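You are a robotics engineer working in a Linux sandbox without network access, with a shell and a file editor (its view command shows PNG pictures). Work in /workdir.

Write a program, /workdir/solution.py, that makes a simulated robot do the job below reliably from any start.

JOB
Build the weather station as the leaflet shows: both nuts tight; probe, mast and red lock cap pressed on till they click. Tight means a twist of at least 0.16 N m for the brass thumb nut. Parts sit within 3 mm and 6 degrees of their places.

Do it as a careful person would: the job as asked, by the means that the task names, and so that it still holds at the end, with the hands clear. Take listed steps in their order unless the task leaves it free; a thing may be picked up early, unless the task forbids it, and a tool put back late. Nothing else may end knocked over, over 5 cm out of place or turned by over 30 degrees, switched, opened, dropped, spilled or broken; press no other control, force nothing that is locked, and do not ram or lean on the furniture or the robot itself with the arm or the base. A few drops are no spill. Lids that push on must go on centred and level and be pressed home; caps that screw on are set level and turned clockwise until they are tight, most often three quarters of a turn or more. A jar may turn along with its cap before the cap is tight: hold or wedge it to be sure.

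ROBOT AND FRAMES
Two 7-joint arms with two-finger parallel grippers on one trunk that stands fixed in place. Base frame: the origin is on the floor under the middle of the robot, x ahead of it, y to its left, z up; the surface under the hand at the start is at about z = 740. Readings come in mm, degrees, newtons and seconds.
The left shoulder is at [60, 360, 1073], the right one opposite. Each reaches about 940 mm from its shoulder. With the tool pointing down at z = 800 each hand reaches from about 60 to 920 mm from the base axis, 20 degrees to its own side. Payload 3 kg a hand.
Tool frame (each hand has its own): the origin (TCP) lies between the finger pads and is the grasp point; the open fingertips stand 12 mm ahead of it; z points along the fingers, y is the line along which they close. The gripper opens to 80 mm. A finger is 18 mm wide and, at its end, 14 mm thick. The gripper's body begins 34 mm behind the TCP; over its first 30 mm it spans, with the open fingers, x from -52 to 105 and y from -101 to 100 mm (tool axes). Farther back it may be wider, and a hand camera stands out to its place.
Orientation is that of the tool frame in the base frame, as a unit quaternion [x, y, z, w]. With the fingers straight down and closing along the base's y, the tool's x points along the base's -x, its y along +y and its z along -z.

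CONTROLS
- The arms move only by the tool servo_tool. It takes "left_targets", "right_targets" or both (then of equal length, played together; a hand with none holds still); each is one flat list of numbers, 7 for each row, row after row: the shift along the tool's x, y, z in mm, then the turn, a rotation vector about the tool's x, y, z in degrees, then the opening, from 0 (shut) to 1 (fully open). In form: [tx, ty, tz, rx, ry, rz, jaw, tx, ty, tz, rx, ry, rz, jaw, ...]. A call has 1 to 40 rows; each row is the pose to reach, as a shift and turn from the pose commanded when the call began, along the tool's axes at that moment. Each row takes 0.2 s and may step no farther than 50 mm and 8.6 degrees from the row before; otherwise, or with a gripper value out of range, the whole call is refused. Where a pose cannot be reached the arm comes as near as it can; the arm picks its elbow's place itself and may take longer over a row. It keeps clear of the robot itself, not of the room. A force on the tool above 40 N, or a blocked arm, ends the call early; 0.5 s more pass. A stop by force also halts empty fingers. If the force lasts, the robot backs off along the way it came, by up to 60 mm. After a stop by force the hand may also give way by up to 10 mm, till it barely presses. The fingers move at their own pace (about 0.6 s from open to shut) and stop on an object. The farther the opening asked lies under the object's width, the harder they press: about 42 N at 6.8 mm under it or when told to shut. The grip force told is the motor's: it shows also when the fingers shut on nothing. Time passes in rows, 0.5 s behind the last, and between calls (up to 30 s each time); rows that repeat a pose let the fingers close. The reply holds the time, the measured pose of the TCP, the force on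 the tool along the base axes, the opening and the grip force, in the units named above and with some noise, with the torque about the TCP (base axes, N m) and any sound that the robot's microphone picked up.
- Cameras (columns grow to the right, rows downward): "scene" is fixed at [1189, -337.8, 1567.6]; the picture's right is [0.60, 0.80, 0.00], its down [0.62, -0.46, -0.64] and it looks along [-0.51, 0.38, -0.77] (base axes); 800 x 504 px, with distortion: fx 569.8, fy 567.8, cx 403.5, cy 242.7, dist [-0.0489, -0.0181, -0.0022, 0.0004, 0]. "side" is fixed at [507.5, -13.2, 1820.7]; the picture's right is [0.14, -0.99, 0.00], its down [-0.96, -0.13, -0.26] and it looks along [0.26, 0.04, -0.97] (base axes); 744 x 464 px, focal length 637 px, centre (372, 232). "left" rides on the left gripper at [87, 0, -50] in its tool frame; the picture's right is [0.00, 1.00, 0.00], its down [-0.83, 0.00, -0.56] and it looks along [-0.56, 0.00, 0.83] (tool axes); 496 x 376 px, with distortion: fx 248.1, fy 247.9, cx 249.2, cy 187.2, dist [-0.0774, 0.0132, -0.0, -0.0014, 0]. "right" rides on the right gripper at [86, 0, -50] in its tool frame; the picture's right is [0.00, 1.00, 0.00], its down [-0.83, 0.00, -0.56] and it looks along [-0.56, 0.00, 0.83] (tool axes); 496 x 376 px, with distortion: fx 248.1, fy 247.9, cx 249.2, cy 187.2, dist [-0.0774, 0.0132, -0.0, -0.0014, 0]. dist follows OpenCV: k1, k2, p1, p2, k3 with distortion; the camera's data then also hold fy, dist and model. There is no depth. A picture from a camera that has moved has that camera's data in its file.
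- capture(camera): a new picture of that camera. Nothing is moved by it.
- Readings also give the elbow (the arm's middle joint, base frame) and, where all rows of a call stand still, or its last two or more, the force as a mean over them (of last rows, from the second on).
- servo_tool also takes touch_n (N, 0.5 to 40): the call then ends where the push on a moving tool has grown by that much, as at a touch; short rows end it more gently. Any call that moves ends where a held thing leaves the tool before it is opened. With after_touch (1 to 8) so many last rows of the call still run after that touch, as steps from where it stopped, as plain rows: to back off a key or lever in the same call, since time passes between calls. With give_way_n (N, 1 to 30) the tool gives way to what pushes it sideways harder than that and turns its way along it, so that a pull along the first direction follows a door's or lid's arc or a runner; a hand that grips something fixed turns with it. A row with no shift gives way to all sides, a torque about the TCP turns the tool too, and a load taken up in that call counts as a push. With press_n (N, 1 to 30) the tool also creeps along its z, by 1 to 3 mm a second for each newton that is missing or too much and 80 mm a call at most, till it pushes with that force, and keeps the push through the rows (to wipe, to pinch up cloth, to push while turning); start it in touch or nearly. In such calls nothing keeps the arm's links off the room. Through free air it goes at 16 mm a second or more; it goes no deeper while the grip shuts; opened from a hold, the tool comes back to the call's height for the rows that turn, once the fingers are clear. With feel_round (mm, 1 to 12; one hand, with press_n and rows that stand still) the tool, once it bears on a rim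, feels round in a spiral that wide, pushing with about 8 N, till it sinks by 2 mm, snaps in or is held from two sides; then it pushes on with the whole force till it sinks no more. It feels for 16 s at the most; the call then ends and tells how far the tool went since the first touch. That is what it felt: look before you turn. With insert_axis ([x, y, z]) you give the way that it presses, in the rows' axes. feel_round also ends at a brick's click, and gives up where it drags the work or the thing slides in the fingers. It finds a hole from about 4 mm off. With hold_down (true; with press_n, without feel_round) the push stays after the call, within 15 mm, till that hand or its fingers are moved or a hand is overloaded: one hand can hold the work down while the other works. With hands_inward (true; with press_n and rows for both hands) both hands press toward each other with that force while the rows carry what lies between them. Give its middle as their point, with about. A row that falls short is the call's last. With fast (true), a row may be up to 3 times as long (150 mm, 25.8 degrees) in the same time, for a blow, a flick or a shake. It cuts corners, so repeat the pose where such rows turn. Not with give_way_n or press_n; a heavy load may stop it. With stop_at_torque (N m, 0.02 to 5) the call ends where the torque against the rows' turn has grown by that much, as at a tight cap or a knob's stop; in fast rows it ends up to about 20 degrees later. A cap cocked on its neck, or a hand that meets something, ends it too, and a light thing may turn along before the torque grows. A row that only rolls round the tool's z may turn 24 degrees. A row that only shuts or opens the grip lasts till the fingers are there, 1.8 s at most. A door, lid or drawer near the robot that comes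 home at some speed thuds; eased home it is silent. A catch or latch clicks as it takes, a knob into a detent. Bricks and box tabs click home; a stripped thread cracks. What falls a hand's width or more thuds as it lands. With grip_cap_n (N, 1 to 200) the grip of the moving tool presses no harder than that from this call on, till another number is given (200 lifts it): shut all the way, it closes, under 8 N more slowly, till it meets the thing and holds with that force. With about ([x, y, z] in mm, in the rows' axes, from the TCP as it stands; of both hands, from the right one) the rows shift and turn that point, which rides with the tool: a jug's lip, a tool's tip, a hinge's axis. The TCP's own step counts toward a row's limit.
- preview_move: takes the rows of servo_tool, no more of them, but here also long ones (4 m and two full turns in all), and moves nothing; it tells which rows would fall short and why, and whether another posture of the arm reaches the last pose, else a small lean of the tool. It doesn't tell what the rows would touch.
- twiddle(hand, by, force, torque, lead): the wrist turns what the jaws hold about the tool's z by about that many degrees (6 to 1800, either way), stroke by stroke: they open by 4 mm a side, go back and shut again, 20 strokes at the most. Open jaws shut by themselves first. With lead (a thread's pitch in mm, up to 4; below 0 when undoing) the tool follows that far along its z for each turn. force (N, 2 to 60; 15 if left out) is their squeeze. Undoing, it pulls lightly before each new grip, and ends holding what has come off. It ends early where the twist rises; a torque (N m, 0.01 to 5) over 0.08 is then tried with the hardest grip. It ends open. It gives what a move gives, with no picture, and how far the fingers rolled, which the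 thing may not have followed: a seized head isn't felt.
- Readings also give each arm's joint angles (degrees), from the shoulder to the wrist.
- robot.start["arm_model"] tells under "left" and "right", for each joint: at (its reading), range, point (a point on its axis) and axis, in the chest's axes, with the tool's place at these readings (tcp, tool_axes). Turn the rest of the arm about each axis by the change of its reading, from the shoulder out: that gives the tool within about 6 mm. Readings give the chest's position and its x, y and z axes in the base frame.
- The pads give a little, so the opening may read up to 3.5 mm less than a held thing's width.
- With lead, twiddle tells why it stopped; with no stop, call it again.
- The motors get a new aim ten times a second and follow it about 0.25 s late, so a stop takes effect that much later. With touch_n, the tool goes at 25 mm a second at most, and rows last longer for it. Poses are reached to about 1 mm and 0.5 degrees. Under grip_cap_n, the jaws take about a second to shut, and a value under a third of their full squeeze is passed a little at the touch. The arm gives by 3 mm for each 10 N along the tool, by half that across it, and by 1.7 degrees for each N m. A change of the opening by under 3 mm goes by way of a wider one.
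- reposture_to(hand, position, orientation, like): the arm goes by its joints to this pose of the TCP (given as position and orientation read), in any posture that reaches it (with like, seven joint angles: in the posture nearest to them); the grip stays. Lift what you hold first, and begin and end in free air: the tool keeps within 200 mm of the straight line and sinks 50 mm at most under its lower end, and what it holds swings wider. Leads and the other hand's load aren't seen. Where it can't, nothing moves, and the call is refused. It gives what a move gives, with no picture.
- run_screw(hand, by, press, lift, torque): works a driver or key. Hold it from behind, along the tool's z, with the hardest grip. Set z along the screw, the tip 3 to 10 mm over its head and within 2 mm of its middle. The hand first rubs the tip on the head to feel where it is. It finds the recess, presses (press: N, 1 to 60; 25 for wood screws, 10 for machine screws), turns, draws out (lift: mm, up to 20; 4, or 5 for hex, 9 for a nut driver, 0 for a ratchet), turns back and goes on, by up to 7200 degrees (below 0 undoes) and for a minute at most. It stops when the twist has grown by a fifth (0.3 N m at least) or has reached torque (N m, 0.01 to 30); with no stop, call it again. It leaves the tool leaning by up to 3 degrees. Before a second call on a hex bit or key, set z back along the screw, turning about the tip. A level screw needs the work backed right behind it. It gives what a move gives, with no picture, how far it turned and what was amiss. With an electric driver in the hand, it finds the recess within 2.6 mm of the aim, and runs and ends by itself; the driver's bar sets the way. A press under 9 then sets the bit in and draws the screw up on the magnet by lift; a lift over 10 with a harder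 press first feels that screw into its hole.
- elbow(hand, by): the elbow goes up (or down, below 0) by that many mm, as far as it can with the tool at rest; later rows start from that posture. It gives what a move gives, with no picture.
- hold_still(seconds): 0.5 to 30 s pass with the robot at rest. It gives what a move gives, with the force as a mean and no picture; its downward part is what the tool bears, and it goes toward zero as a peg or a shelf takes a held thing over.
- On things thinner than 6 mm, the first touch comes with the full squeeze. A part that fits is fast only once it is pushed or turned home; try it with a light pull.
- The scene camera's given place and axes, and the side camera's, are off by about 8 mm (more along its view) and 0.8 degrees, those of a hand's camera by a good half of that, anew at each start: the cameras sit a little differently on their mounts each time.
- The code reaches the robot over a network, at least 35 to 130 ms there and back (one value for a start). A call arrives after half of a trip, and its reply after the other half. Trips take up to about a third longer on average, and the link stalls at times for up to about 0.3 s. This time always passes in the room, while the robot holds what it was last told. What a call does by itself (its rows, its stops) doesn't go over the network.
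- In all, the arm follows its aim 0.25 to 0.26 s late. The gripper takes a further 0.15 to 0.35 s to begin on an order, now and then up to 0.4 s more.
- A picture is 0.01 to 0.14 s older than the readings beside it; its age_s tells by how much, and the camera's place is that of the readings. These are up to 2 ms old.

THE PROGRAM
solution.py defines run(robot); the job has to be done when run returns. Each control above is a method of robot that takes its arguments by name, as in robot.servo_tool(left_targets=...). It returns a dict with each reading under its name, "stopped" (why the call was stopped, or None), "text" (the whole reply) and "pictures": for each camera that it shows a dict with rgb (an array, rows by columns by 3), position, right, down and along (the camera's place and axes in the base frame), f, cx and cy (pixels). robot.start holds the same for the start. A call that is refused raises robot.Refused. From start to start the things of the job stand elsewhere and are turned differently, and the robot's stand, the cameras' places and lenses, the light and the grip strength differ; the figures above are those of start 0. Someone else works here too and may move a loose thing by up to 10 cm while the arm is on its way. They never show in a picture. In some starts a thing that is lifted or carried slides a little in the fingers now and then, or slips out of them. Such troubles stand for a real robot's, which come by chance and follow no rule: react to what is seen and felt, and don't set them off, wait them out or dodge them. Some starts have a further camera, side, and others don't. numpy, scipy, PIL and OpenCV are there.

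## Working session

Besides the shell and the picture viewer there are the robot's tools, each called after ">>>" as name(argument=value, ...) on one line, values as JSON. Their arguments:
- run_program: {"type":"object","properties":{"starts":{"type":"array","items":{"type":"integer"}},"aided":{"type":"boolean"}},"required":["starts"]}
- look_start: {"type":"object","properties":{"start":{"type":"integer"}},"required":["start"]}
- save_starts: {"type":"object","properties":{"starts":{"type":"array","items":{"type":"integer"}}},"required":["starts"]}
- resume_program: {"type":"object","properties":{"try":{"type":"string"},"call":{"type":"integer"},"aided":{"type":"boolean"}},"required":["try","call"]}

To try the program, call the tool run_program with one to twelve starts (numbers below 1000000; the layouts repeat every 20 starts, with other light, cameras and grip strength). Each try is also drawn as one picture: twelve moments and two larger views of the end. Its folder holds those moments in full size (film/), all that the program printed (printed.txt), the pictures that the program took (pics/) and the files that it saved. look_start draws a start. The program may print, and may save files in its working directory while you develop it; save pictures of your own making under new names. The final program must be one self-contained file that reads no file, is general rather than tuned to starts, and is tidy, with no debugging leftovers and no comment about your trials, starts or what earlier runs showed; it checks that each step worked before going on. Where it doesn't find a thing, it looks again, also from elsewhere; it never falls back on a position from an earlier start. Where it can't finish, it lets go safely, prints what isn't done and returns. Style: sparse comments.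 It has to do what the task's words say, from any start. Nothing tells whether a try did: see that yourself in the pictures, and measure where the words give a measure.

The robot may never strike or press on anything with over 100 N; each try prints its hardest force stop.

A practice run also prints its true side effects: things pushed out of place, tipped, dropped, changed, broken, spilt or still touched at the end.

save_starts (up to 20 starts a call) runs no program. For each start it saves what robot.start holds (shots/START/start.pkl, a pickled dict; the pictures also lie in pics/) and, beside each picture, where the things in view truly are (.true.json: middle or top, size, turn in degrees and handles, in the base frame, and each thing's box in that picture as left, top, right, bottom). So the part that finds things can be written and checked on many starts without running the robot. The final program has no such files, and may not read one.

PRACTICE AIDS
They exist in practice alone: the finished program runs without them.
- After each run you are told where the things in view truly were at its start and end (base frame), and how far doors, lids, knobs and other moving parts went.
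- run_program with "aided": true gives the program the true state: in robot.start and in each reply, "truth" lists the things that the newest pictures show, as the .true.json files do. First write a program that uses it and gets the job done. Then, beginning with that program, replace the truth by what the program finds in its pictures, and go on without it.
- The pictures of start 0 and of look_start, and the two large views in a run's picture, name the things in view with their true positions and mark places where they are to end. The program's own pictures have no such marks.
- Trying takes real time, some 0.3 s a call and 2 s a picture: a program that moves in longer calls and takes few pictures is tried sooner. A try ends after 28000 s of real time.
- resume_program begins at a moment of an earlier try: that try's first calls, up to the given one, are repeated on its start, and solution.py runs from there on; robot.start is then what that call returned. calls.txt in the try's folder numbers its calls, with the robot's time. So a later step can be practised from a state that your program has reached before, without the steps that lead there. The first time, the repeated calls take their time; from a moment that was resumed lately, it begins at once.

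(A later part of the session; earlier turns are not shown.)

```bash
cd /workdir && cat src/e_plan.py src/f_job.py src/z_dev.py
```

```text
# ---------------------------------------------------------------- room to move

PAD = 7.0       # the point of the pads that grips lies this far ahead of the TCP
GRIP_HEIGHT = {'plate': 6.5, 'roof': 6.5, 'nut': 7, 'probe': 33.5, 'mast': 33, 'bearing': 4.5, 'hub': 6.5,
               'cup': 8, 'cap': 19}
WIDTH = {'plate': 58, 'roof': 58, 'nut': 22.5, 'probe': 15, 'mast': 17.6, 'bearing': 22, 'hub': 51.5,
         'cup': 12, 'cap': 15}
LEANS = (0, 6, 12, 18, 24, 31, 38, 44)


def pick_jaw(kind):
    return WIDTH[kind] + 16


def release_jaw(kind):
    return WIDTH[kind] + 7


def grasp_pose(kind, yaw, lean, lift=0.0):
    """A pose of the tool in the part's frame."""
    return tool_pose((0, 0, GRIP_HEIGHT[kind] + lift), yaw, lean) @ at(z=-PAD)


class Room:
    """What the hands must keep clear of: the things, the mat, and the leaflet sloping up behind the kit."""

    def __init__(self, things, mat, back):
        self.cloud = np.vstack([np.zeros((0, 3))] + [thing.cloud() for thing in things])
        self.mat = mat
        self.back = back

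    def near(self, pose, radius):
        return moved(inv(pose), self.cloud[((self.cloud - pose[:3, 3]) ** 2).sum(1) < radius ** 2])

    def for_fingers(self, tool, jaw):
        local = self.near(tool, 95)
        local[:, 1] = np.abs(local[:, 1]) - jaw / 2
        lowest = min(moved(pose, FINGER.cloud)[:, 2].min() for pose in finger_poses(tool, jaw))
        return min(FINGER.gap(local), 2 * (lowest - self.mat))

    def for_palm(self, arm, tool):
        palm = moved(tool, PALM.cloud)
        height = palm[:, 2] - self.mat
        wrist = norm(self.cloud - arm.wrist(tool), axis=1).min(initial=200) - 70
        return min(PALM.gap(self.near(tool, 260)), height.min(), wrist,
                   (self.back + 0.62 * height - palm[:, 0]).min() + 6)

    def allows(self, arm, tool, jaw, margin, finger_margin=1.5):
        return self.for_fingers(tool, jaw) >= finger_margin and self.for_palm(arm, tool) >= margin

    def allows_passing(self, arm, tool, jaw):
        if arm.load:
            pose = tool @ arm.hold
            if arm.load.shape.gap(self.near(pose, arm.load.shape.radius * 2 + 20)) < 12:
                return False
        return self.allows(arm, tool, jaw, 14, 12)


def choose_grasp(arms, part, seats, before, after, shun=()):
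    """The easiest (arm, grasp, seat, release height) that takes the part to one of the seats.

    Before and after are the rooms for picking and for placing.
    """
    kind = part.kind
    yaws = (0, 180) if kind in ('plate', 'roof', 'cup') else range(-180, 180, 15)
    slides = range(0, 70, 3) if kind == 'plate' else (0,)

    def effort(arm, tool):
        return (max(arm.stretch(tool) - 690, 0) / 5) ** 2 + abs(arm.twist(tool)[0] - 30 * arm.sign) / 15

    options = []
    for arm, lean, lift in itertools.product(arms, LEANS, (0, 1.5, 3, 4.5)):
        grasps = {yaw: grasp_pose(kind, yaw, lean, lift) for yaw in yaws}
        picks = [(effort(arm, part.pose @ g), yaw) for yaw, g in grasps.items() if arm.reaches(part.pose @ g)]
        puts = [(effort(arm, seat @ g), i, yaw) for i, seat in enumerate(seats) for yaw, g in grasps.items()
                if arm.reaches(seat @ g) and arm.reaches(nudged(seat @ g, 60 * UP))]
        options += [(lean / 2 + lift * 2 + a + b + 50 * shun.count((arm, lean)), arm, lean, lift, yaw, i, put_yaw)
                    for a, yaw in picks for b, i, put_yaw in puts if (yaw - put_yaw) % PERIOD.get(kind, 15) == 0]
    options.sort(key=lambda option: option[0])

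    @functools.cache
    def release_height(arm, lean, lift, yaw, seat, margin):
        tool = (part.pose if seat is None else seats[seat]) @ grasp_pose(kind, yaw, lean, lift)
        room, jaw = (before, pick_jaw(kind)) if seat is None else (after, release_jaw(kind))
        for low in (0,) if seat is None else slides:
            if all(room.allows(arm, nudged(tool, (low + up) * UP), jaw, margin) for up in (0, 12, 30, 55)):
                return low
        return None

    for margin in (4,) if kind == 'plate' else (8, 3):
        for _, arm, lean, lift, yaw, i, put_yaw in options:
            if release_height(arm, lean, lift, yaw, None, margin) is not None:
                low = release_height(arm, lean, lift, put_yaw, i, margin)
                if low is not None:
                    return Plan(arm, lean, grasp_pose(kind, yaw, lean, lift), i, put_yaw - yaw, low)
    raise Trouble(f'no way to grip the {kind}')


Plan = collections.namedtuple('Plan', 'arm lean grasp seat spin release')


# ---------------------------------------------------------------- the job

LOUVRE_PITCH = 17.0
STACK_BASE = 30.0


class Builder:
    def __init__(self, robot):
        self.left, self.right = self.arms = [Arm(robot, side) for side in ('left', 'right')]
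        self.mat = 745.0
        self.back = 900.0
        self.loose = []         # parts still to be fitted
        self.holders = []
        self.built = []         # the foot, then what is on it

    def things(self, without=()):
        held = [arm.load for arm in self.arms]
        return [t for t in self.built + self.loose + self.holders if t not in without and t not in held]

    def room(self, without=(), extra=()):
        return Room(self.things(without) + list(extra), self.mat, self.back)

    def rest_pose(self, kind):
        return frame((0, 0, self.mat + HOLDER_HEIGHT.get(kind, 0)), (0, 2 * (kind == 'cup'), 0))

    def last(self, kind):
        return [part for part in self.built if part.kind == kind][-1]

    # ------------------------------------------------------------ moving

    def travel(self, arm, goal, jaw=None):
        """Rises, crosses at the lowest height that is clear, and comes down on the goal."""
        for other in self.arms:
            if other is not arm and norm(other.aim[:3, 3] - other.rest[:3, 3]) > 20 and goal is not arm.rest:
                self.travel(other, other.rest)
        room = self.room()
        width = max(arm.opening, jaw or 0)
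        start, step = arm.aim, 30.0 if arm.load else 45.0
        for height in np.arange(max(start[2, 3], goal[2, 3]), 1090, 12):
            a, b = (nudged(pose, (height - pose[2, 3]) * UP) for pose in (start, goal))
            if all(room.allows_passing(arm, pose, width) for pose in arm.line(a, b, 20)):
                break
        else:
            a, b = (nudged(pose, max(1040 - pose[2, 3], 0) * UP) for pose in (start, goal))
        poses = arm.line(start, a, step) + [a] + arm.line(a, b, step) + [b] + arm.line(b, goal, step) + [goal] * 3
        if not arm.follow(poses, jaw):
            raise Trouble(f'the {arm.side} hand was stopped on its way')
        if norm(arm.pose[:3, 3] - goal[:3, 3]) > 4 or norm(turn_of(inv(goal) @ arm.pose)) > 2.5:
            arm.aim = arm.pose
            arm.move(goal, pause=1)

    def view_of(self, arm, target, yaw=0, lean=0, distance=165):
        """Takes a picture of the point, from as near the given heading, lean and distance as can be done."""
        room = self.room()
        for more, farther in itertools.product((0, 10, 20, 30), range(0, 160, 20)):
            pose = tool_pose(target, yaw, lean + more)
            pose = pose @ frame(-arm.camera.mount[:3, 3] - (distance + farther) * arm.camera.mount[:3, 2])
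            if arm.reaches(pose) and arm.stretch(pose) < 705 and room.allows(arm, pose, 80, 20, 20):
                self.travel(arm, pose, 80)
                return arm.look()
        return None

    # ------------------------------------------------------------ finding

    def gather(self, views, known, least):
        """Adds to known whatever else of the kit the views show."""
        for kind, count in COUNT.items():
            missing = count - sum(part.kind == kind for part in known)
            if missing:
                things = known + [holder_of(part) for part in known if part.kind in HOLDERS]
                found = find(views, kind, self.rest_pose(kind), (750, 50), (190, 520), things, missing)
                known += [part for score, part in found[:missing] if score > least * SURE.get(kind, 1)]
                say('gather', kind, [(round(s, 2), p.position.round(1)) for s, p in found])  # DEV

    def survey(self):
        known, all_views = [], []
        for arm, places in ((self.left, (110, 300)), (self.right, (-60, -250))):
            views = []
            for y in places:
                self.travel(arm, tool_pose((690, y, 950)), 80)
                views.append(arm.look())
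            rough = []
            self.gather(views, rough, 0.33)
            own = [part for part in rough if part.position[1] * arm.sign > 100]
            if len(own) < 2:
                raise Trouble(f'the kit is not in view of the {arm.side} hand')
            self.loose = known + rough
            self.back = max(part.cloud()[:, 0].max() for part in self.loose) + 50
            middle = np.r_[np.mean([part.position[:2] for part in own], 0) * [0.99, 0.85], self.mat + 12]
            for yaw, lean in ((45, 0), (-20, 22), (-85, 0)):
                views.append(self.view_of(arm, middle, yaw * arm.sign, lean, 170))
            views = [view for view in views if view]
            self.mat += calibrate(arm.camera, views, rough, 0 if known else 8)
            say('calibrated', arm.side, arm.camera.fix, self.mat)  # DEV
            for part in rough:
                hunt(views, [part], 8, rough)
                fit(views, [Body([part], FLAT * 3)], rough)
                if not overlaps(part, known) and (likeness(views, [part], rough) or 0) > 0.3 * SURE.get(part.kind, 1):
                    known.append(part)
                say('  refined', part.kind, part.position, likeness(views, [part], rough))  # DEV
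            all_views += views
        self.gather(all_views[::-1], known, 0.28)
        for kind, count in COUNT.items():
            if sum(part.kind == kind for part in known) != count:
                raise Trouble(f'could not find every {kind}')
        self.built = [part for part in known if part.kind == 'foot']
        self.loose = [part for part in known if part.kind != 'foot']
        self.holders = [holder_of(part) for part in known if part.kind in HOLDERS]
        foot = self.built[0]
        if yaw_of(foot.pose) > 0:
            foot.pose = foot.pose @ at(yaw=180)
        self.back = max(part.cloud()[:, 0].max() for part in known) + 50
        say('survey', [(p.kind, p.position.round(1), round(yaw_of(p.pose), 1)) for p in known])  # DEV

    def track(self, view, parts, span=5):
        """Refits parts that should stand about where they were; False, and no change, if they do not."""
        before = [part.pose for part in parts]
        things = self.things(parts) + [arm.load for arm in self.arms if arm.load]
        trials = []
        for search in (False, True):
            if search:
                hunt([view], parts, span, things, yaws=(-4, -2, 0, 2, 4) if parts[0].kind in PERIOD else (0,))
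            fit([view], [Body(parts, FLAT * 2 if parts[0].kind in PERIOD else SLIDE * 2)], things)
            trials.append((likeness([view], parts, things) or 0, [part.pose for part in parts]))
            for part, pose in zip(parts, before):
                part.pose = pose
        score, poses = trials[1] if trials[1][0] > trials[0][0] + 0.03 else trials[0]
        say('track', parts[0].kind, len(parts), [round(t[0], 2) for t in trials], poses[0][:3, 3] - before[0][:3, 3], round(wrap(yaw_of(poses[0]) - yaw_of(before[0])), 2))  # DEV
        if score < 0.28 * SURE.get(parts[0].kind, 1):
            return False
        for part, pose in zip(parts, poses):
            part.pose = pose
        return True

    def measure(self, view, part):
        """Refits a part on the station with all its freedoms; returns how well it shows."""
        things = self.things([part])
        freedoms = np.diag([1, 1, 0.5, 0.7, 0.7, 2 * (part.kind in PERIOD)])
        fit([view], [Body([part], freedoms)], things)
        return likeness([view], [part], things) or 0

    # ------------------------------------------------------------ handling

    def pick(self, plan, part):
        arm, jaw = plan.arm, pick_jaw(part.kind)
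        self.travel(arm, nudged(part.pose @ plan.grasp, 45 * UP), jaw)
        if not self.track(arm.look(), [part]):
            raise Trouble(f'the {part.kind} is not where it was')
        goal = part.pose @ plan.grasp
        if not arm.move(goal, pause=1, touch_n=8) and arm.pose[2, 3] > goal[2, 3] + 2:
            raise Trouble(f'the fingers met something above the {part.kind}')
        arm.grip(0)
        if not -3.5 < arm.opening - WIDTH[part.kind] < 1.5:
            raise Trouble(f'the {part.kind} is not between the fingers')
        hold = inv(arm.pose) @ part.pose
        hold[:3, :3] = inv(plan.grasp)[:3, :3]
        hold[1, 3] = 0
        arm.load, arm.hold = part, hold
        say('hold', hold[:3, 3], 'planned', inv(plan.grasp)[:3, 3])  # DEV
        arm.shift(30 * UP, step=10)

    def check_hold(self, arm, view):
        part = arm.load
        part.pose = view.tool @ arm.hold
        axes = view.tool[:3, :3].T
        spread = np.zeros((6, 6))
        spread[:3, :3], spread[3:, 3:] = axes * [[0.7], [0.4], [0.7]], axes * [[0.4], [1.5], [0.4]]
        before = likeness([view], [part])
        fit([view], [Body([part], spread)])
        hold = inv(view.tool) @ part.pose
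        say('check_hold', before, likeness([view], [part]), hold[:3, 3] - arm.hold[:3, 3], turn_of(hold @ inv(arm.hold)))  # DEV
        arm.hold = hold

    def height_over(self, arm, seat):
        return (arm.pose @ arm.hold)[2, 3] - seat[2, 3]

    def wiggle(self, arm, tool):
        """Circles about the tool pose, bearing lightly, until the load sinks on."""
        level = nudged(tool, (arm.pose[2, 3] - 1.5 - tool[2, 3]) * UP)
        for radius in (0.7, 1.3, 2.0, 2.8):
            ring = [nudged(level, radius * np.array([np.cos(a), np.sin(a), 0])) for a in np.arange(9) * np.pi / 4]
            arm.follow(ring + [level] + [nudged(level, -1.5 * UP)] * 3)
            if arm.force[2] < 3:
                return True
        return False

    def insert(self, plan, base, place, entry):
        """Brings the load over its place on base and lets it down; entry is the height where they first meet."""
        arm = plan.arm
        kind = arm.load.kind

        def seat():
            return at(*base.position, yaw_of(base.pose)) @ place

        def tool(height):
            return nudged(seat(), height * UP) @ inv(arm.hold)

        self.travel(arm, tool(entry + 22))
        view = arm.look()
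        self.check_hold(arm, view)
        if not self.track(view, self.built):
            raise Trouble('the station is not where it was')
        arm.settle(tool(entry + 3))
        arm.clicked = False
        low = plan.release
        for _ in range(4):
            arm.shift((low - 0.5 - self.height_over(arm, seat())) * UP, step=5, touch_n=4)
            height = self.height_over(arm, seat())
            say('height', round(height, 1), 'off', ((arm.pose @ arm.hold)[:2, 3] - seat()[:2, 3]))  # DEV
            if height < low + 1.5 and kind not in PRESS:
                break
            if kind in ('plate', 'roof'):
                self.wiggle(arm, tool(0))
            else:
                arm.press(PRESS.get(kind, 8), feel_round=3)
                height = self.height_over(arm, seat())
                say('height', round(height, 1), 'off', ((arm.pose @ arm.hold)[:2, 3] - seat()[:2, 3]), arm.clicked)  # DEV
                if arm.clicked or height < low + 1.5:
                    break
        else:
            raise Trouble(f'the {kind} does not go on')
        return seat()

    def release(self, arm, pose):
        part = arm.load
        arm.grip(release_jaw(part.kind))
        arm.load = None
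        part.pose = pose
        self.loose.remove(part)
        self.built.append(part)

    def mount(self, kind, base, places, entry, arms=None):
        part = max((p for p in self.loose if p.kind == kind), key=lambda p: p.position[0] * (1 if kind == 'cup' else -1))
        seats = [at(*base.position, yaw_of(base.pose)) @ place for place in places]
        plan = choose_grasp(arms or self.arms, part, seats, self.room(), self.room([part]))
        say('\n=== plan', kind, plan.arm.side, 'lean', plan.lean, 'yaw', round(plan.arm.twist(part.pose @ plan.grasp)[1]), 'seat', plan.seat, 'spin', plan.spin, 'release', plan.release, 'grip', plan.grasp[:3, 3])  # DEV
        arm = plan.arm
        self.pick(plan, part)
        seat = self.insert(plan, base, places[plan.seat] @ at(yaw=plan.spin), entry)
        self.release(arm, seat)
        if kind == 'nut':
            self.tighten(arm, part)
        arm.shift(50 * UP, step=20, pause=3)
        view = arm.look()
        self.track(view, self.built)
        score = self.measure(view, part)
        say('placed', kind, round(score, 2), (inv(self.built[0].pose) @ part.pose)[:3, 3], round(tilt_of(part.pose), 1), round(yaw_of(inv(self.built[0].pose) @ part.pose), 1))  # DEV
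        return places[plan.seat]

    def tighten(self, arm, nut):
        tool = tool_pose(nut.position + (GRIP_HEIGHT['nut'] + PAD) * UP, arm.twist(arm.aim)[1])
        arm.settle(tool)
        for _ in range(5):
            arm.twiddle(by=720, force=15, torque=0.22, lead=1)
            if 'twist' in arm.reply['text']:
                break
        nut.pose = nudged(nut.pose, -6 * UP)

    def draw_foot_near(self):
        """Slides the foot towards the robot, so that a hand pointing straight down reaches both rods."""
        arm, foot = self.left, self.built[0]
        grasp = tool_pose((-SPAN, 0, ROD_TOP - 22), 90)
        far_rod = tool_pose((SPAN, 0, ROD_TOP), 90)
        distance = next((d for d in range(30, 42) if arm.stretch(at(-d) @ foot.pose @ far_rod) < 700), 42)
        self.travel(arm, nudged(foot.pose @ grasp, 55 * UP), 30)
        self.track(arm.look(), self.built)
        arm.move(foot.pose @ grasp, touch_n=8)
        arm.grip(0)
        arm.shift(10 * UP, step=4)
        arm.shift((-distance, 0, 0), step=8)
        arm.shift(-10 * UP, step=3, pause=2)
        arm.grip(30)
        foot.pose = nudged(foot.pose, (-distance, 0, 0))
        arm.shift(55 * UP, step=20, pause=3)
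        self.track(arm.look(), self.built, 10)

    def build(self):
        self.survey()
        self.draw_foot_near()
        foot = self.built[0]
        self.mount('probe', foot, [at(z=28)], 12)
        for i in range(5):
            height = STACK_BASE + i * LOUVRE_PITCH
            self.mount('plate', foot, [at(z=height)], ROD_TOP - height)
        height = STACK_BASE + 5 * LOUVRE_PITCH
        self.mount('roof', foot, [at(z=height)], ROD_TOP - height)
        for x in RODS:
            self.mount('nut', foot, [at(x, 0, height + 18)], 6, [self.left])
        self.mount('mast', self.last('roof'), [at(z=12)], 10)
        mast = self.last('mast')
        self.mount('bearing', mast, [at(z=41.5)], 28.5)
        self.mount('hub', mast, [inv(at(yaw=yaw_of(mast.pose))) @ at(z=48.5, yaw=yaw_of(foot.pose))], 21.5)
        hub = self.last('hub')
        sockets = [at(yaw=a) @ at(SOCKET_RADIUS, 0, 12) for a in THIRDS]
        while sockets:
            used = self.mount('cup', hub, sockets, 10)
            sockets = [s for s in sockets if s is not used]
        self.mount('cap', mast, [at(z=61)], 9)
        for arm in self.arms:
            self.travel(arm, arm.rest)


PRESS = {'probe': 20, 'mast': 20, 'cap': 20}
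SURE = {'bearing': 0.6}


def run(robot):
    builder = Builder(robot)
    try:
        builder.build()
    except Trouble as trouble:
        print('Not finished:', trouble)


# DEVBLOCK
np.set_printoptions(precision=2, suppress=True, linewidth=250)
LOG = []
def out(*a):
    if not BUILDER or not hasattr(BUILDER[0].left.robot, 'capture'): return print(*a)
    if not LOG: LOG.append(open('log.txt', 'w'))
    print(*a, file=LOG[0], flush=True)
def say(*a): out(*[(f'{x:.2f}' if isinstance(x, float) else str(x)).replace('np.float64', '').replace('array', '') for x in a])
def log(arm, tag, goal, n, options):
    r = arm.reply
    extra = [l for l in r['text'].split('\n') if not l.startswith(('left_', 'right_', 'chest', 'time_s', 'left joints', 'right joints'))]
    extra = [e.split(';')[0].replace('the force on the tool changed by as much as was asked', 'TOUCH').replace('stopped in row ', '#').replace('it sank and bears again, or is held from two sides', 'SANK').replace('the %s tool went since the first touch' % arm.side, 'went').replace(' (%s hand)' % arm.side, '') if tag != 'twiddle' else e for e in extra]
    o = ' '.join(f'{k[:5]}={v}' for k, v in options.items() if k != 'insert_axis')
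    f1 = lambda v: '[' + ' '.join(f'{x:.1f}' for x in v) + ']'
    out(f"  {r['time_s']:.1f} {arm.side[0]} {n} {o} {f1(arm.pose[:3, 3])} e{f1(arm.pose[:3, 3] - goal[:3, 3])} r{norm(turn_of(inv(goal) @ arm.pose)):.1f} F{f1(arm.force)} Mz{arm.moment[2]:.2f} op{arm.opening}", *extra)
KEPT = []
def keep(arm, view):
    KEPT.append(1)
    say('  pic', len(KEPT), arm.side, 'drift', norm(view.tool[:3, 3] - arm.pose[:3, 3]))
    if BUILDER:
        import pickle
        b = BUILDER[0]
        pickle.dump(dict(side=arm.side, fix=arm.camera.fix, mount=arm.camera.mount, grey=arm.camera.grey, opening=arm.opening, mat=b.mat, given=view.given, built=[(p.kind, p.pose) for p in b.built], loose=[(p.kind, p.pose) for p in b.loose], holders=[([k for k in HOLDERS if HOLDERS[k] is p.shape][0], p.pose) for p in b.holders], load=arm.load and (arm.load.kind, arm.hold)), open(f'state{len(KEPT):03d}.pkl', 'wb'))
BUILDER = []
_init = Builder.__init__
def _init2(self, robot):
    _init(self, robot); BUILDER.append(self)
Builder.__init__ = _init2
```

```bash
cd /workdir && cat src/c_view.py; cat build.py
```

```text
# ---------------------------------------------------------------- pictures

def camera_pose(picture):
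    pose = frame(picture['position'])
    axes = np.array([picture['right'], picture['down'], picture['along']]).T
    pose[:3, :3] = Rotation.from_matrix(axes).as_matrix()
    return pose


class Camera:
    """A hand camera: its given mount, and the correction found by calibration."""

    def __init__(self, mount):
        self.mount = mount
        self.grey = None
        self.correct(np.zeros(9))

    def correct(self, fix):
        self.fix = fix      # shift, turn, then cx, cy and f
        self.offset = frame(fix[:3], fix[3:6])


class View:
    def __init__(self, picture, camera, opening):
        self.camera = camera
        self.given = camera_pose(picture)
        self.tool = self.given @ inv(camera.mount)
        self.fingers = [Part('finger', pose, FINGER) for pose in finger_poses(self.tool, opening)]
        self.focal = np.array([picture['f'], picture.get('fy', picture['f'])], float)
        self.centre = np.array([picture['cx'], picture['cy']]) - 0.5
        self.dist = np.array(picture.get('dist', [0] * 5), float)
        self.rgb = cv2.GaussianBlur(np.asarray(picture['rgb'], np.float32), (0, 0), 0.7)
        self.size = np.array(self.rgb.shape[1::-1])
        if camera.grey is None:
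            camera.grey = np.median(self.rgb[50:240, 60:-60].reshape(-1, 3), 0)
        soft = np.log(cv2.GaussianBlur(self.rgb, (0, 0), 0.6) + 20)
        gx, gy = (cv2.Sobel(soft, -1, dx, 1 - dx) / 8 for dx in (1, 0))
        xx, yy, xy = (gx * gx).sum(2), (gy * gy).sum(2), (gx * gy).sum(2)
        scale = cv2.dilate(xx + yy, np.ones((5, 5))) + 0.04 ** 2
        self.grain = np.dstack([xx - yy, 2 * xy]) / scale[..., None]

    @property
    def pose(self):
        return self.given @ self.camera.offset

    @property
    def eye(self):
        return self.pose[:3, 3]

    def project(self, points):
        pose, fix = self.pose, self.camera.fix
        local = (points - pose[:3, 3]) @ pose[:3, :3]
        depth = np.maximum(local[..., 2], 1)
        x, y = (local[..., 0] / depth).clip(-2, 2), (local[..., 1] / depth).clip(-2, 2)
        k1, k2, p1, p2, _ = self.dist
        r2 = np.minimum(x * x + y * y, 2.5)
        gain = 1 + k1 * r2 + k2 * r2 * r2
        flat = np.stack([x * gain + 2 * p1 * x * y + p2 * (r2 + 2 * x * x),
                         y * gain + 2 * p2 * x * y + p1 * (r2 + 2 * y * y)], -1)
        return flat * (self.focal + fix[8]) + self.centre + fix[6:8]

    def sample(self, image, pixels):
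        columns, rows = np.rint(pixels).astype(int).clip(0, self.size - 1).T
        return image[rows.T, columns.T]

    def tint(self, colour, pixels):
        logs = np.log(self.sample(self.rgb, pixels) / self.camera.grey + 0.08)
        return COLOURS[colour][0](logs[..., 0] - logs[..., 1], logs[..., 1] - logs[..., 2], logs.max(-1))

    def sees(self, points, things=()):
        """Which points lie in the picture, behind neither the hand nor the things."""
        pixels = self.project(points)
        eye = self.eye
        seen = ((pixels > 4) & (pixels < self.size - [5, 16])).all(1)
        seen &= (points - eye) @ self.pose[:3, 2] > 15
        if not seen.any():
            return seen
        blockers = self.fingers + list(things)
        sight = points[seen] - eye
        towards = np.array([moved(thing.pose, thing.shape.middle) for thing in blockers]) - eye
        aside = (towards ** 2).sum(1) - ((sight @ towards.T) ** 2 / (sight ** 2).sum(1)[:, None]).max(0)
        for thing, squared in zip(blockers, aside):
            if squared < (thing.shape.radius + 2) ** 2:
                back = inv(thing.pose)
                margin = 1.5 if thing.kind == 'finger' else -0.4
                seen[seen] = ~thing.shape.hides(moved(back, points[seen]), moved(back, eye), margin)
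        return seen

    def outline(self, part, things=()):
        """The part's visible edge points, their normals in the picture and their lengths in pixels."""
        edges = part.shape.outline(moved(inv(part.pose), self.eye))
        points = moved(part.pose, edges[:, :3])
        seen = self.sees(points, [part] + [t for t in things if t is not part])
        points, edges = points[seen], edges[seen]
        run = (self.project(points + 0.1 * edges[:, 3:6] @ part.pose[:3, :3].T) - self.project(points)) * 10
        length = norm(run, axis=1) + 1e-9
        return points, run[:, ::-1] * [1, -1] / length[:, None], length * edges[:, 6]

    def edge_match(self, points, normals, weights):
        """How well edges of the picture run along the points; these may come in batches."""
        double = np.c_[normals[:, 0] ** 2 - normals[:, 1] ** 2, 2 * normals[:, 0] * normals[:, 1]]
        match = (self.sample(self.grain, self.project(points)) * double).sum(-1)
        return match @ weights

    def find_edges(self, pixels, normals, reach):
        """The distance along each normal to the best edge within reach, and its contrast."""
        steps = np.arange(-np.ceil(reach) - 1.5, np.ceil(reach) + 1.6, 0.5)
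        line = (pixels[:, None] + normals[:, None] * steps[:, None]).astype(np.float32)
        profile = cv2.remap(self.rgb, line[..., 0], line[..., 1], cv2.INTER_CUBIC,
                            borderMode=cv2.BORDER_REPLICATE)
        slope = norm(profile[:, 2:] - profile[:, :-2], axis=2)
        left, mid, right = slope[:, :-2], slope[:, 1:-1], slope[:, 2:]
        steps = steps[2:-2]
        contrast = mid * ((mid >= left) & (mid > right)) / (profile[:, 2:-2].mean(2) + 20)
        best = np.arange(len(pixels)), np.argmax(np.sqrt(contrast) * np.exp(-0.5 * (steps / reach) ** 2), 1)
        bend = np.minimum(left[best] - 2 * mid[best] + right[best], -1e-6)
        return steps[best[1]] + (0.25 * (left[best] - right[best]) / bend).clip(-0.5, 0.5), contrast[best]


FLAT = np.eye(6)[[0, 1, 5]]     # freedoms: shifts in mm, then turns in degrees, along the base axes
SLIDE = np.eye(6)[:2]
FREE = np.eye(6)
FIX_SPREAD = np.array([6, 6, 6, 0.7, 0.7, 0.7, 1.5, 1.5, 1.0])


class Body:
    """Parts that move as one during a fit; each row of freedoms is a motion of one expected spread."""

    def __init__(self, parts, freedoms):
        self.parts = parts
        self.freedoms = np.asarray(freedoms, float).reshape(-1, 6)
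        self.travel = np.zeros(len(self.freedoms))

    def step(self, amounts):
        self.travel += amounts
        motion = amounts @ self.freedoms
        change = nudged(self.parts[0].pose, motion[:3], motion[3:]) @ inv(self.parts[0].pose)
        for part in self.parts:
            part.pose = change @ part.pose


def fit(views, bodies, things=(), reaches=(3, 2, 1.5, 1.5), camera=None, rise=0.0):
    """Moves the bodies until their outlines lie on the pictures' edges; returns the share that do.

    With a camera, its correction is fitted as well, and the bodies' common height within about rise.
    """
    ends = np.cumsum([0] + [len(body.freedoms) for body in bodies])
    share = 0.0
    for reach in reaches:
        rows, misses, weights = [], [], []
        for view, (i, body) in itertools.product(views, enumerate(bodies)):
            for part in body.parts:
                points, normals, lengths = view.outline(part, things)
                if len(points) < 4:
                    continue
                pixels = view.project(points)
                miss, contrast = view.find_edges(pixels, normals, reach)
                pull = np.stack([((view.project(points + 0.05 * axis) - pixels) * normals).sum(1) * 20
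                                 for axis in np.eye(3)], 1)
                swing = np.radians(np.cross(points - body.parts[0].position, pull))
                row = np.zeros((len(points), ends[-1] + (10 if camera else 0)))
                row[:, ends[i]:ends[i + 1]] = np.c_[pull, swing] @ body.freedoms.T
                if camera:
                    axes = view.pose[:3, :3]
                    zoom = ((pixels - view.centre) / view.focal * normals).sum(1)
                    row[:, -10:-1] = FIX_SPREAD * np.c_[
                        -pull @ axes, -np.radians(np.cross(points - view.eye, pull)) @ axes, normals, zoom]
                    row[:, -1] = pull[:, 2] * rise
                rows.append(row)
                misses.append(np.where(contrast > 0.04, miss, 99))
                weights.append(np.c_[lengths, np.minimum(lengths, 3) * np.minimum(contrast / 0.2, 1)])
        if not rows:
            return 0.0
        rows, misses, (lengths, weights) = np.vstack(rows), np.concatenate(misses), np.vstack(weights).T
        prior = np.concatenate([body.travel for body in bodies]
                               + ([camera.fix / FIX_SPREAD, [0]] if camera else []))
        step = np.zeros(len(prior))
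        for _ in range(6):
            trust = weights / (1 + ((misses - rows @ step) / (0.2 + reach / 4)) ** 2) ** 2
            step = np.linalg.solve(rows.T @ (rows * trust[:, None]) + np.eye(len(step)),
                                   rows.T @ (trust * misses) - prior)
        for i, body in enumerate(bodies):
            body.step(step[ends[i]:ends[i + 1]])
        if camera:
            camera.correct(camera.fix + step[-10:-1] * FIX_SPREAD)
            for part in (part for body in bodies for part in body.parts):
                part.pose = nudged(part.pose, step[-1] * rise * UP)
        share = lengths @ (np.abs(misses - rows @ step) < 1.0) / lengths.sum()
    return share


def hunt(views, parts, span, things=(), pitch=1.0, yaws=(0,)):
    """Slides and turns the parts to where their outlines match the pictures best; returns the match."""
    steps = np.arange(-span, span + pitch / 2, pitch)
    shifts = box(steps, steps, (0,))
    start = [part.pose for part in parts]
    best, best_change = -1.0, np.eye(4)
    for yaw in yaws:
        change = nudged(start[0], turn=yaw * UP) @ inv(start[0])
        for part, pose in zip(parts, start):
            part.pose = change @ pose
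        match, length = np.zeros(len(shifts)), 0.0
        for view in views:
            points, normals, lengths = map(np.concatenate, zip(*[view.outline(p, [*parts, *things]) for p in parts]))
            if lengths.sum() > 25:
                some = slice(None, None, 1 + len(points) // 120)
                weights = lengths[some] * lengths.sum() / lengths[some].sum()
                match += view.edge_match(points[some] + shifts[:, None], normals[some], weights)
                length += lengths.sum()
        if length and match.max() / length > best:
            best, best_change = match.max() / length, frame(shifts[match.argmax()]) @ change
    for part, pose in zip(parts, start):
        part.pose = best_change @ pose
    return best


def calibrate(camera, views, parts, rise):
    """Corrects the camera's mount from views of the same parts; returns the change in their height."""
    sightings = []
    for view, (i, part) in itertools.product(views, enumerate(parts)):
        middle = moved(part.pose, part.shape.middle)
        trial = Part(part.kind, part.pose)
        if view.sees(middle[None])[0] and hunt([view], [trial], 20) > 0.35:
            sightings.append((view, i, middle, view.project(moved(trial.pose, part.shape.middle))))
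    if len(sightings) < 8:
        raise Trouble('too few parts in view to calibrate the camera')

    def misses(x):
        camera.correct(np.r_[x[:3], np.zeros(6)])
        shifts = np.c_[x[4:].reshape(-1, 2), np.full(len(parts), x[3] * rise / 8)]
        return np.concatenate([view.project(middle + shifts[i]) - pixel for view, i, middle, pixel in sightings]
                              + [x / 8])

    height = parts[0].position[2]
    x = least_squares(misses, np.zeros(4 + 2 * len(parts)), loss='soft_l1').x
    x = least_squares(misses, x, loss='cauchy').x
    camera.correct(np.r_[x[:3], np.zeros(6)])
    for part, shift in zip(parts, x[4:].reshape(-1, 2)):
        part.pose = nudged(part.pose, (*shift, x[3] * rise / 8))
    share = fit(views, [Body([part], FLAT * 5) for part in parts], parts, (4, 3, 2, 1.5, 1.5), camera, rise)
    if share < 0.5:
        raise Trouble('the camera could not be calibrated')
    return parts[0].position[2] - height


def likeness(views, parts, things=()):
    """How well the pictures show the parts where they are posed, 0 to 1; None if they are out of sight."""
    matched = length = 0.0
    tints = {}
    for view, part in itertools.product(views, parts):
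        points, normals, lengths = view.outline(part, [*parts, *things])
        matched += view.edge_match(points, normals, lengths) if len(points) else 0
        length += lengths.sum()
        for solid in (solid for solid in part.shape.solids if solid.colour):
            some = slice(None, None, 1 + len(solid.skin) // 120)
            points = moved(part.pose, solid.skin[some])
            sight = view.eye - points
            points = points[(solid.normals[some] @ part.pose[:3, :3].T * sight).sum(1) > 0.5 * norm(sight, axis=1)]
            points = points[view.sees(points, [*parts, *things])]
            tints.setdefault(solid.colour, []).extend(view.tint(solid.colour, view.project(points)))
    if length < 40:
        return None
    if any(len(values) > 4 and np.percentile(values, 60) < COLOURS[colour][1] for colour, values in tints.items()):
        return 0.0
    return matched / length


def spots(view, part, middle, reach, things, count):
    """Poses about middle, turned and slid from the part's, where its colour stands out in its shape."""
    colour = part.shape.solids[0].colour
    pieces = [moved(part.pose, s.cloud) - part.position for s in part.shape.solids if s.colour == colour]
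    whole = np.vstack(pieces)
    pitch = np.clip(part.shape.radius / 14, 2, 4)
    half = int(norm(whole[:, :2], axis=1).max() / pitch) + 5
    aim = (view.eye + 180 * view.pose[:3, 2])[:2]
    low, high = np.maximum(np.subtract(middle, reach), aim - 190), np.minimum(np.add(middle, reach), aim + 190)
    if (low >= high).any():
        return []
    xs, ys = (np.arange(a - half * pitch, b + half * pitch, pitch) for a, b in zip(low, high))
    grid = box(xs, ys, (part.position[2] + whole[:, 2].mean(),))
    seen = view.sees(grid + (grid - view.eye) / 2, things).reshape(len(xs), -1).astype(np.float32)
    tint = view.tint(colour, view.project(grid)).reshape(seen.shape).astype(np.float32) * seen
    if tilt_of(part.pose) % 175 > 5:
        yaws = np.arange(0, 360, 10)
    else:
        yaws = np.arange(0, 1 if part.kind == 'hub' else PERIOD.get(part.kind, 1), 10)
    scores = []
    for yaw in yaws:
        inside = np.zeros((2 * half + 1,) * 2, np.float32)
        for piece in pieces:
            corners = np.rint(moved(at(yaw=yaw), piece)[:, 1::-1] / pitch).astype(np.int32) + half
            cv2.fillConvexPoly(inside, cv2.convexHull(corners), 1)
        means = []
        for mask in (inside, cv2.dilate(inside, np.ones((7, 7))) - inside):
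            total, cover = (cv2.filter2D(image, -1, mask / mask.sum(), borderType=cv2.BORDER_CONSTANT)
                            for image in (tint, seen))
            means.append(np.where(cover > 0.5, total / (np.abs(cover) + 1e-6), np.nan))
        scores.append(np.nan_to_num(means[0] - means[1]))
    score, turn = np.max(scores, 0), np.argmax(scores, 0)
    score[:half] = score[-half:] = score[:, :half] = score[:, -half:] = 0
    poses = []
    while len(poses) < count and score.max() > 0.1:
        i, j = np.unravel_index(score.argmax(), score.shape)
        poses.append(at(xs[i], ys[j], 0, yaws[turn[i, j]]) @ at(*-part.position[:2]) @ part.pose)
        score[np.hypot(xs[:, None] - xs[i], ys - ys[j]) < max(16, 0.8 * np.ptp(whole, axis=0)[:2].min())] = 0
    return poses


def overlaps(part, things):
    core = moved(part.pose, np.vstack([part.shape.middles[:1], part.shape.cloud[::4]]))
    return any(thing.shape.gap(moved(inv(thing.pose), core)) < -2.5 for thing in things)


def find(views, kind, rest, middle, reach, things, count=1):
    """Candidates (likeness, part) for count parts of that kind lying as rest does, best first."""
    in_holder = kind in HOLDERS and kind != 'bearing' and tilt_of(rest) < 5
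    found = []
    for view in views:
        sure = [part for score, part in found if score > 0.35]
        if len(sure) >= count:
            break
        for pose in spots(view, Part(kind, rest), middle, reach, [*things, *sure], count - len(sure) + 2):
            parts = [Part(kind, pose)]
            parts += [holder_of(parts[0])] if in_holder else []
            if kind == 'hub':
                hunt([view], parts, 6, things, yaws=range(0, 120, 5))
            elif kind in PERIOD or tilt_of(rest) > 5:
                hunt([view], parts, 9, things, 1.5, range(-9, 10, 3))
            else:
                hunt([view], parts, 20 if in_holder else 3 if kind == 'bearing' else 8, things)
            if (likeness([view], parts, things) or 0) > 0.15:
                fit(views, [Body(parts, FLAT * 4)], things, (3, 1.5))
                score = likeness(views, parts, things) or 0.0
                rivals = [item for item in found if overlaps(parts[0], [item[1]])]
                if score > max([0.15] + [item[0] for item in rivals]) and not overlaps(parts[0], things):
                    found = [item for item in found if item not in rivals] + [(score, parts[0])]
    return sorted(found, key=lambda item: -item[0])

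import glob,sys,re
final=len(sys.argv)>1 and sys.argv[1]=='final'
s=''
for f in sorted(glob.glob('/workdir/src/*.py')):
    if final and 'z_dev' in f: continue
    s+=open(f).read()
if final: s=''.join(l for l in s.splitlines(True) if not l.rstrip().endswith('# DEV')).rstrip()+'\n'
compile(s,'solution.py','exec')
open('/workdir/solution.py','w').write(s); print(len(s.splitlines()),'lines')
```

```bash
cd /workdir && tail -5 runs/012_start0/calls.txt | cut -c1-600; ls runs; ls runs/012_start0/pics | tail -3; grep -l "56.8" runs/*/printed.txt; grep -n -B4 -A2 "op56\.\|56\.8" runs/*/printed.txt | cut -c1-260 | head -40
```

```text
50 141.5 s servo_tool
51 142.5 s servo_tool
52 142.6 s capture
53 145.4 s servo_tool
54 146.5 s servo_tool
002_start0
003_start1
004_start1
005_start0
006_start0
007_start0
008_start0
009_start0
010_start1
010_start12
010_start13
010_start14
010_start16
010_start19
010_start5
010_start8
011_start0
012_start0
064_right.png
069_left.json
069_left.png
runs/007_start0/printed.txt
runs/008_start0/printed.txt
runs/007_start0/printed.txt-14-70.2 l  [667.7 213.9 848.6] err [ 0.07  0.94 -1.4 ] [-0.    0.32 -0.03] F [-0.7 -0.3 -0.8] M [ 0.   -0.01 -0.01] op 80.0 0.1 q4 109.9  
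runs/007_start0/printed.txt-15-71.6 l  [667.5 214.  786.1] err [-0.13  1.04 -0.7 ] [-0.    0.16  0.05] F [ 0.3  0.  -1. ] M [ 0.02  0.03 -0.01] op 80.0 0.1 q4 108.5  
runs/007_start0/printed.txt-16-73.0 l  [667.4 212.3 763.3] err [-0.23 -0.66 -0.5 ] [-0.08  0.08  0.14] F [-0.1 -0.4 -1.1] M [ 0.04  0.02 -0.02] op 80.0 0.1 q4 107.4  
runs/007_start0/printed.txt-17-75.0 l fine2 [ 0.27 -0.06  1.3 ] [667.9 212.9 763.1] err [-0.1   0.61  0.05] [-0.    0.16  0.14] F [-0.5 -0.2  0.3] M [ 0.02  0.01 -0.02] op 80.0 0.1 q4 107.4  
runs/007_start0/printed.txt:18:76.7 l  [667.8 212.9 763. ] err [-0.2   0.61 -0.05] [-0.    0.16  0.14] F [ 0.9 -0.2 -1.2] M [0. 0. 0.] op 56.8 42.2 q4 107.4  
runs/007_start0/printed.txt-19-grasp off [ 0.17 -0.06  1.2 ]
runs/007_start0/printed.txt:20:78.7 l  [667.4 212.9 907.4] err [-0.6   0.61 -0.65] [0.   0.   0.05] F [ 0.   1.2 -0.2] M [-0.02  0.   -0.02] op 56.8 41.6 q4 110.0  
runs/007_start0/printed.txt:21:80.7 l  [761.7  62.5 909.4] err [ 2.75  2.16 -0.3 ] [ 0.08 -0.24  0.05] F [ 0.3 -0.9 -0.5] M [ 0.   -0.04 -0.01] op 56.8 41.4 q4 67.0  
runs/007_start0/printed.txt:22:86.7 l fine5 [ 0.45 -0.34 -0.2 ] [759.4  60.  904.5] err [-0.15  1.35 -0.1 ] [-0.   -0.16  0.05] F [ 0.4 -0.5 -1.3] M [ 0.01 -0.02 -0.01] op 56.8 41.8 q4 67.7  
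runs/007_start0/printed.txt:23:88.5 l  [758.5  59.5 901.4] err [-1.05  0.85  6.8 ] [-0.   -0.16  0.05] F [-0.1  1.3 -0.2] M [-0.01  0.01 -0.07] op 56.8 42.8 q4 67.9 stopped in row 6 (left hand): the force on the tool changed by as much as was asked; the comman
runs/007_start0/printed.txt:24:96.7 l feel [759.8  60.5 841.3] err [  1.3   1.  -60.1] [-1.7  -0.23 -0.16] F [0.1 0.2 0.9] M [-0.07 -0.01  0.01] op 56.8 41.7 q4 69.2 stopped in row 5 (left hand): it sank and bears again, or is held from two sides; the commande
runs/007_start0/printed.txt:25:97.7 l  [758.9  61.  847.5] err [-0.9  0.5  0.5] [-0.    0.    0.16] F [ 1.3  1.  -0.9] M [-0.03  0.    0.04] op 56.8 41.3 q4 69.7  
runs/007_start0/printed.txt-26-99.4 l  [758.9  60.9 847.1] err [-0.9  0.4  0.1] [-0.    0.    0.16] F [-0.1  0.2  0.6] M [ 0.01 -0.01  0.  ] op 71.9 0.1 q4 69.7  
runs/007_start0/printed.txt-27-100.5 l  [759.3  59.4 914.2] err [-0.5 -1.1 -0.8] [-0.    0.    0.16] F [-0.1 -0.1 -1.2] M [ 0.05  0.   -0.02] op 71.9 0.0 q4 68.8  
--
runs/007_start0/printed.txt-29-103.3 l  [756.9 213.  852.1] err [-0.73 -0.51  2.1 ] [ 0.08 -0.08 -0.19] F [0.5 0.7 0.8] M [ 0.02 -0.04 -0.01] op 79.8 0.0 q4 86.2  
runs/007_start0/printed.txt-30-104.7 l  [757.3 213.2 787.7] err [-0.33 -0.31  0.9 ] [ 0.08 -0.08 -0.19] F [ 0.7 -0.5 -0.1] M [ 0.    0.05 -0.01] op 79.8 0.1 q4 84.5  
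runs/007_start0/printed.txt-31-106.0 l  [758.  213.3 763.9] err [ 0.37 -0.21  0.1 ] [ 0.08 -0.08 -0.19] F [ 0.  -0.1 -0.5] M [-0.03  0.02 -0.03] op 79.8 0.1 q4 83.1  
runs/007_start0/printed.txt-32-108.0 l fine2 [-0.33 -0.21  0.3 ] [757.3 213.3 762.1] err [-0.49 -0.54  0.2 ] [ 0.08 -0.08 -0.19] F [0.3 0.3 0. ] M [ 0.03  0.04 -0.02] op 79.8 0.1 q4 83.3  
runs/007_start0/printed.txt:33:109.8 l  [757.3 213.3 762.3] err [-0.49 -0.54  0.4 ] [ 0.08 -0.08 -0.19] F [ 0.7  0.  -0.1] M [-0.01  0.01 -0.02] op 56.8 41.7 q4 83.3  
runs/007_start0/printed.txt-34-grasp off [-0.33 -0.21  0.5 ]
runs/007_start0/printed.txt:35:111.8 l  [758.4 214.5 906.4] err [ 0.61  0.66 -0.5 ] [ 0.08 -0.08 -0.19] F [ 0.3  0.2 -0.7] M [0.01 0.   0.02] op 56.8 42.1 q4 85.6  
runs/007_start0/printed.txt:36:113.7 l  [759.   61.8 908.7] err [ 0.05  1.61 -0.3 ] [ 0.08  0.08 -0.11] F [ 0.3  0.1 -0.7] M [0.03 0.01 0.01] op 56.8 42.1 q4 67.6  
runs/007_start0/printed.txt:37:119.7 l fine5 [0.05 0.91 0.9 ] [759.   61.1 904.9] err [0.75 0.19 0.75] [0.08 0.08 0.05] F [ 0.1 -0.9  0.4] M [0.   0.05 0.  ] op 56.8 41.5 q4 67.7  
runs/007_start0/printed.txt:38:122.4 l  [758.5  60.7 894.8] err [ 0.25 -0.21  0.65] [ 0.08 -0.08  0.05] F [1.9 0.7 0.4] M [-0.01 -0.04  0.01] op 56.8 42.2 q4 68.1  
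runs/007_start0/printed.txt:39:125.0 l  [758.7  61.  847. ] err [0.45 0.09 0.  ] [0.08 0.08 0.05] F [ 0.8  0.6 -0.2] M [-0.02  0.    0.04] op 56.8 42.1 q4 68.0  
runs/007_start0/printed.txt-40-126.8 l  [758.7  61.  847.2] err [0.45 0.09 0.2 ] [0.08 0.08 0.05] F [-0.1  0.  -0.5] M [0.   0.   0.02] op 71.9 0.0 q4 68.0  
runs/007_start0/printed.txt-41-127.9 l  [758.7  62.1 914.9] err [ 0.45  1.19 -0.1 ] [0.08 0.08 0.05] F [ 0.3  0.2 -0.2] M [-0.01 -0.04  0.01] op 71.9 0.2 q4 67.6  
--
runs/008_start0/printed.txt-20-176.7 l  [760.5  61.  913.6] err [ 1.4 -0.5 -1.4] [-0.24 -0.08 -0.43] F [ 0.6 -0.3 -0.3] M [-0.01  0.02  0.02] op 71.4 0.0 q4 67.3 
runs/008_start0/printed.txt-21-180.0 l  [849.  213.1 848.2] err [ 1.37 -0.96 -1.8 ] [ 0.07  0.27 -0.13] F [-0.2 -0.6 -1. ] M [-0.02  0.03 -0.02] op 79.6 0.1 q4 46.0 
runs/008_start0/printed.txt-22-183.8 l fine1 [-0.23  0.54  0.6 ] [847.4 214.6 764. ] err [ 0.34 -0.03 -1.3 ] [ 0.15  0.19 -0.13] F [-0.8  0.5  0.6] M [0.01 0.02 0.02] op 79.6 0.1 q4 39.7 
runs/008_start0/printed.txt-23-185.5 l  [847.4 214.6 764.1] err [ 0.34 -0.03 -1.2 ] [ 0.15  0.19 -0.13] F [-0.1  0.2 -0.7] M [ 0.   -0.02  0.03] op 56.9 41.9 q4 39.6 
runs/008_start0/printed.txt:24:189.7 l  [757.9  61.  910.5] err [-1.05  0.06 -0.6 ] [ 0.23  0.13 -0.37] F [-0.9  0.3  0. ] M [ 0.02 -0.01 -0.01] op 56.8 42.0 q4 74.8 
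runs/008_start0/printed.txt:25:190.8 l  [758.3  61.3 908.7] err [-0.65  0.36  3.6 ] [ 0.07 -0.01 -0.19] F [-0.9 -0.1  7. ] M [0.01 0.06 0.03] op 56.8 42.3 q4 74.8 
runs/008_start0/printed.txt:26:193.0 l  [758.5  61.7 896.5] err [-0.45  0.76 -0.6 ] [ 0.06 -0.17 -0.1 ] F [ 2.5 -0.1  0.2] M [-0.02 -0.02  0.09] op 56.8 42.4 q4 75.1 
runs/008_start0/printed.txt:27:194.2 l  [759.   61.4 890.9] err [ 0.05  0.46 30.8 ] [ 0.15  0.07 -0.2 ] F [ 1.1  0.1 -0.5] M [-0.02  0.    0.01] op 56.8 41.4 q4 74.8 ['#3 (left hand): the force on the tool changed ']
runs/008_start0/printed.txt-28-195.9 l  [759.   61.5 890.9] err [0.  0.1 0. ] [ 0.15  0.07 -0.2 ] F [-0.4  0.1  0. ] M [0.02 0.01 0.03] op 71.4 0.0 q4 74.8 
runs/008_start0/printed.txt-29-197.2 l  [758.9  61.6 915.2] err [-0.1  0.2  0.2] [ 0.15  0.07 -0.2 ] F [ 0.  -0.3 -0.5] M [ 0.02  0.01 -0.02] op 71.4 0.0 q4 74.5 
```

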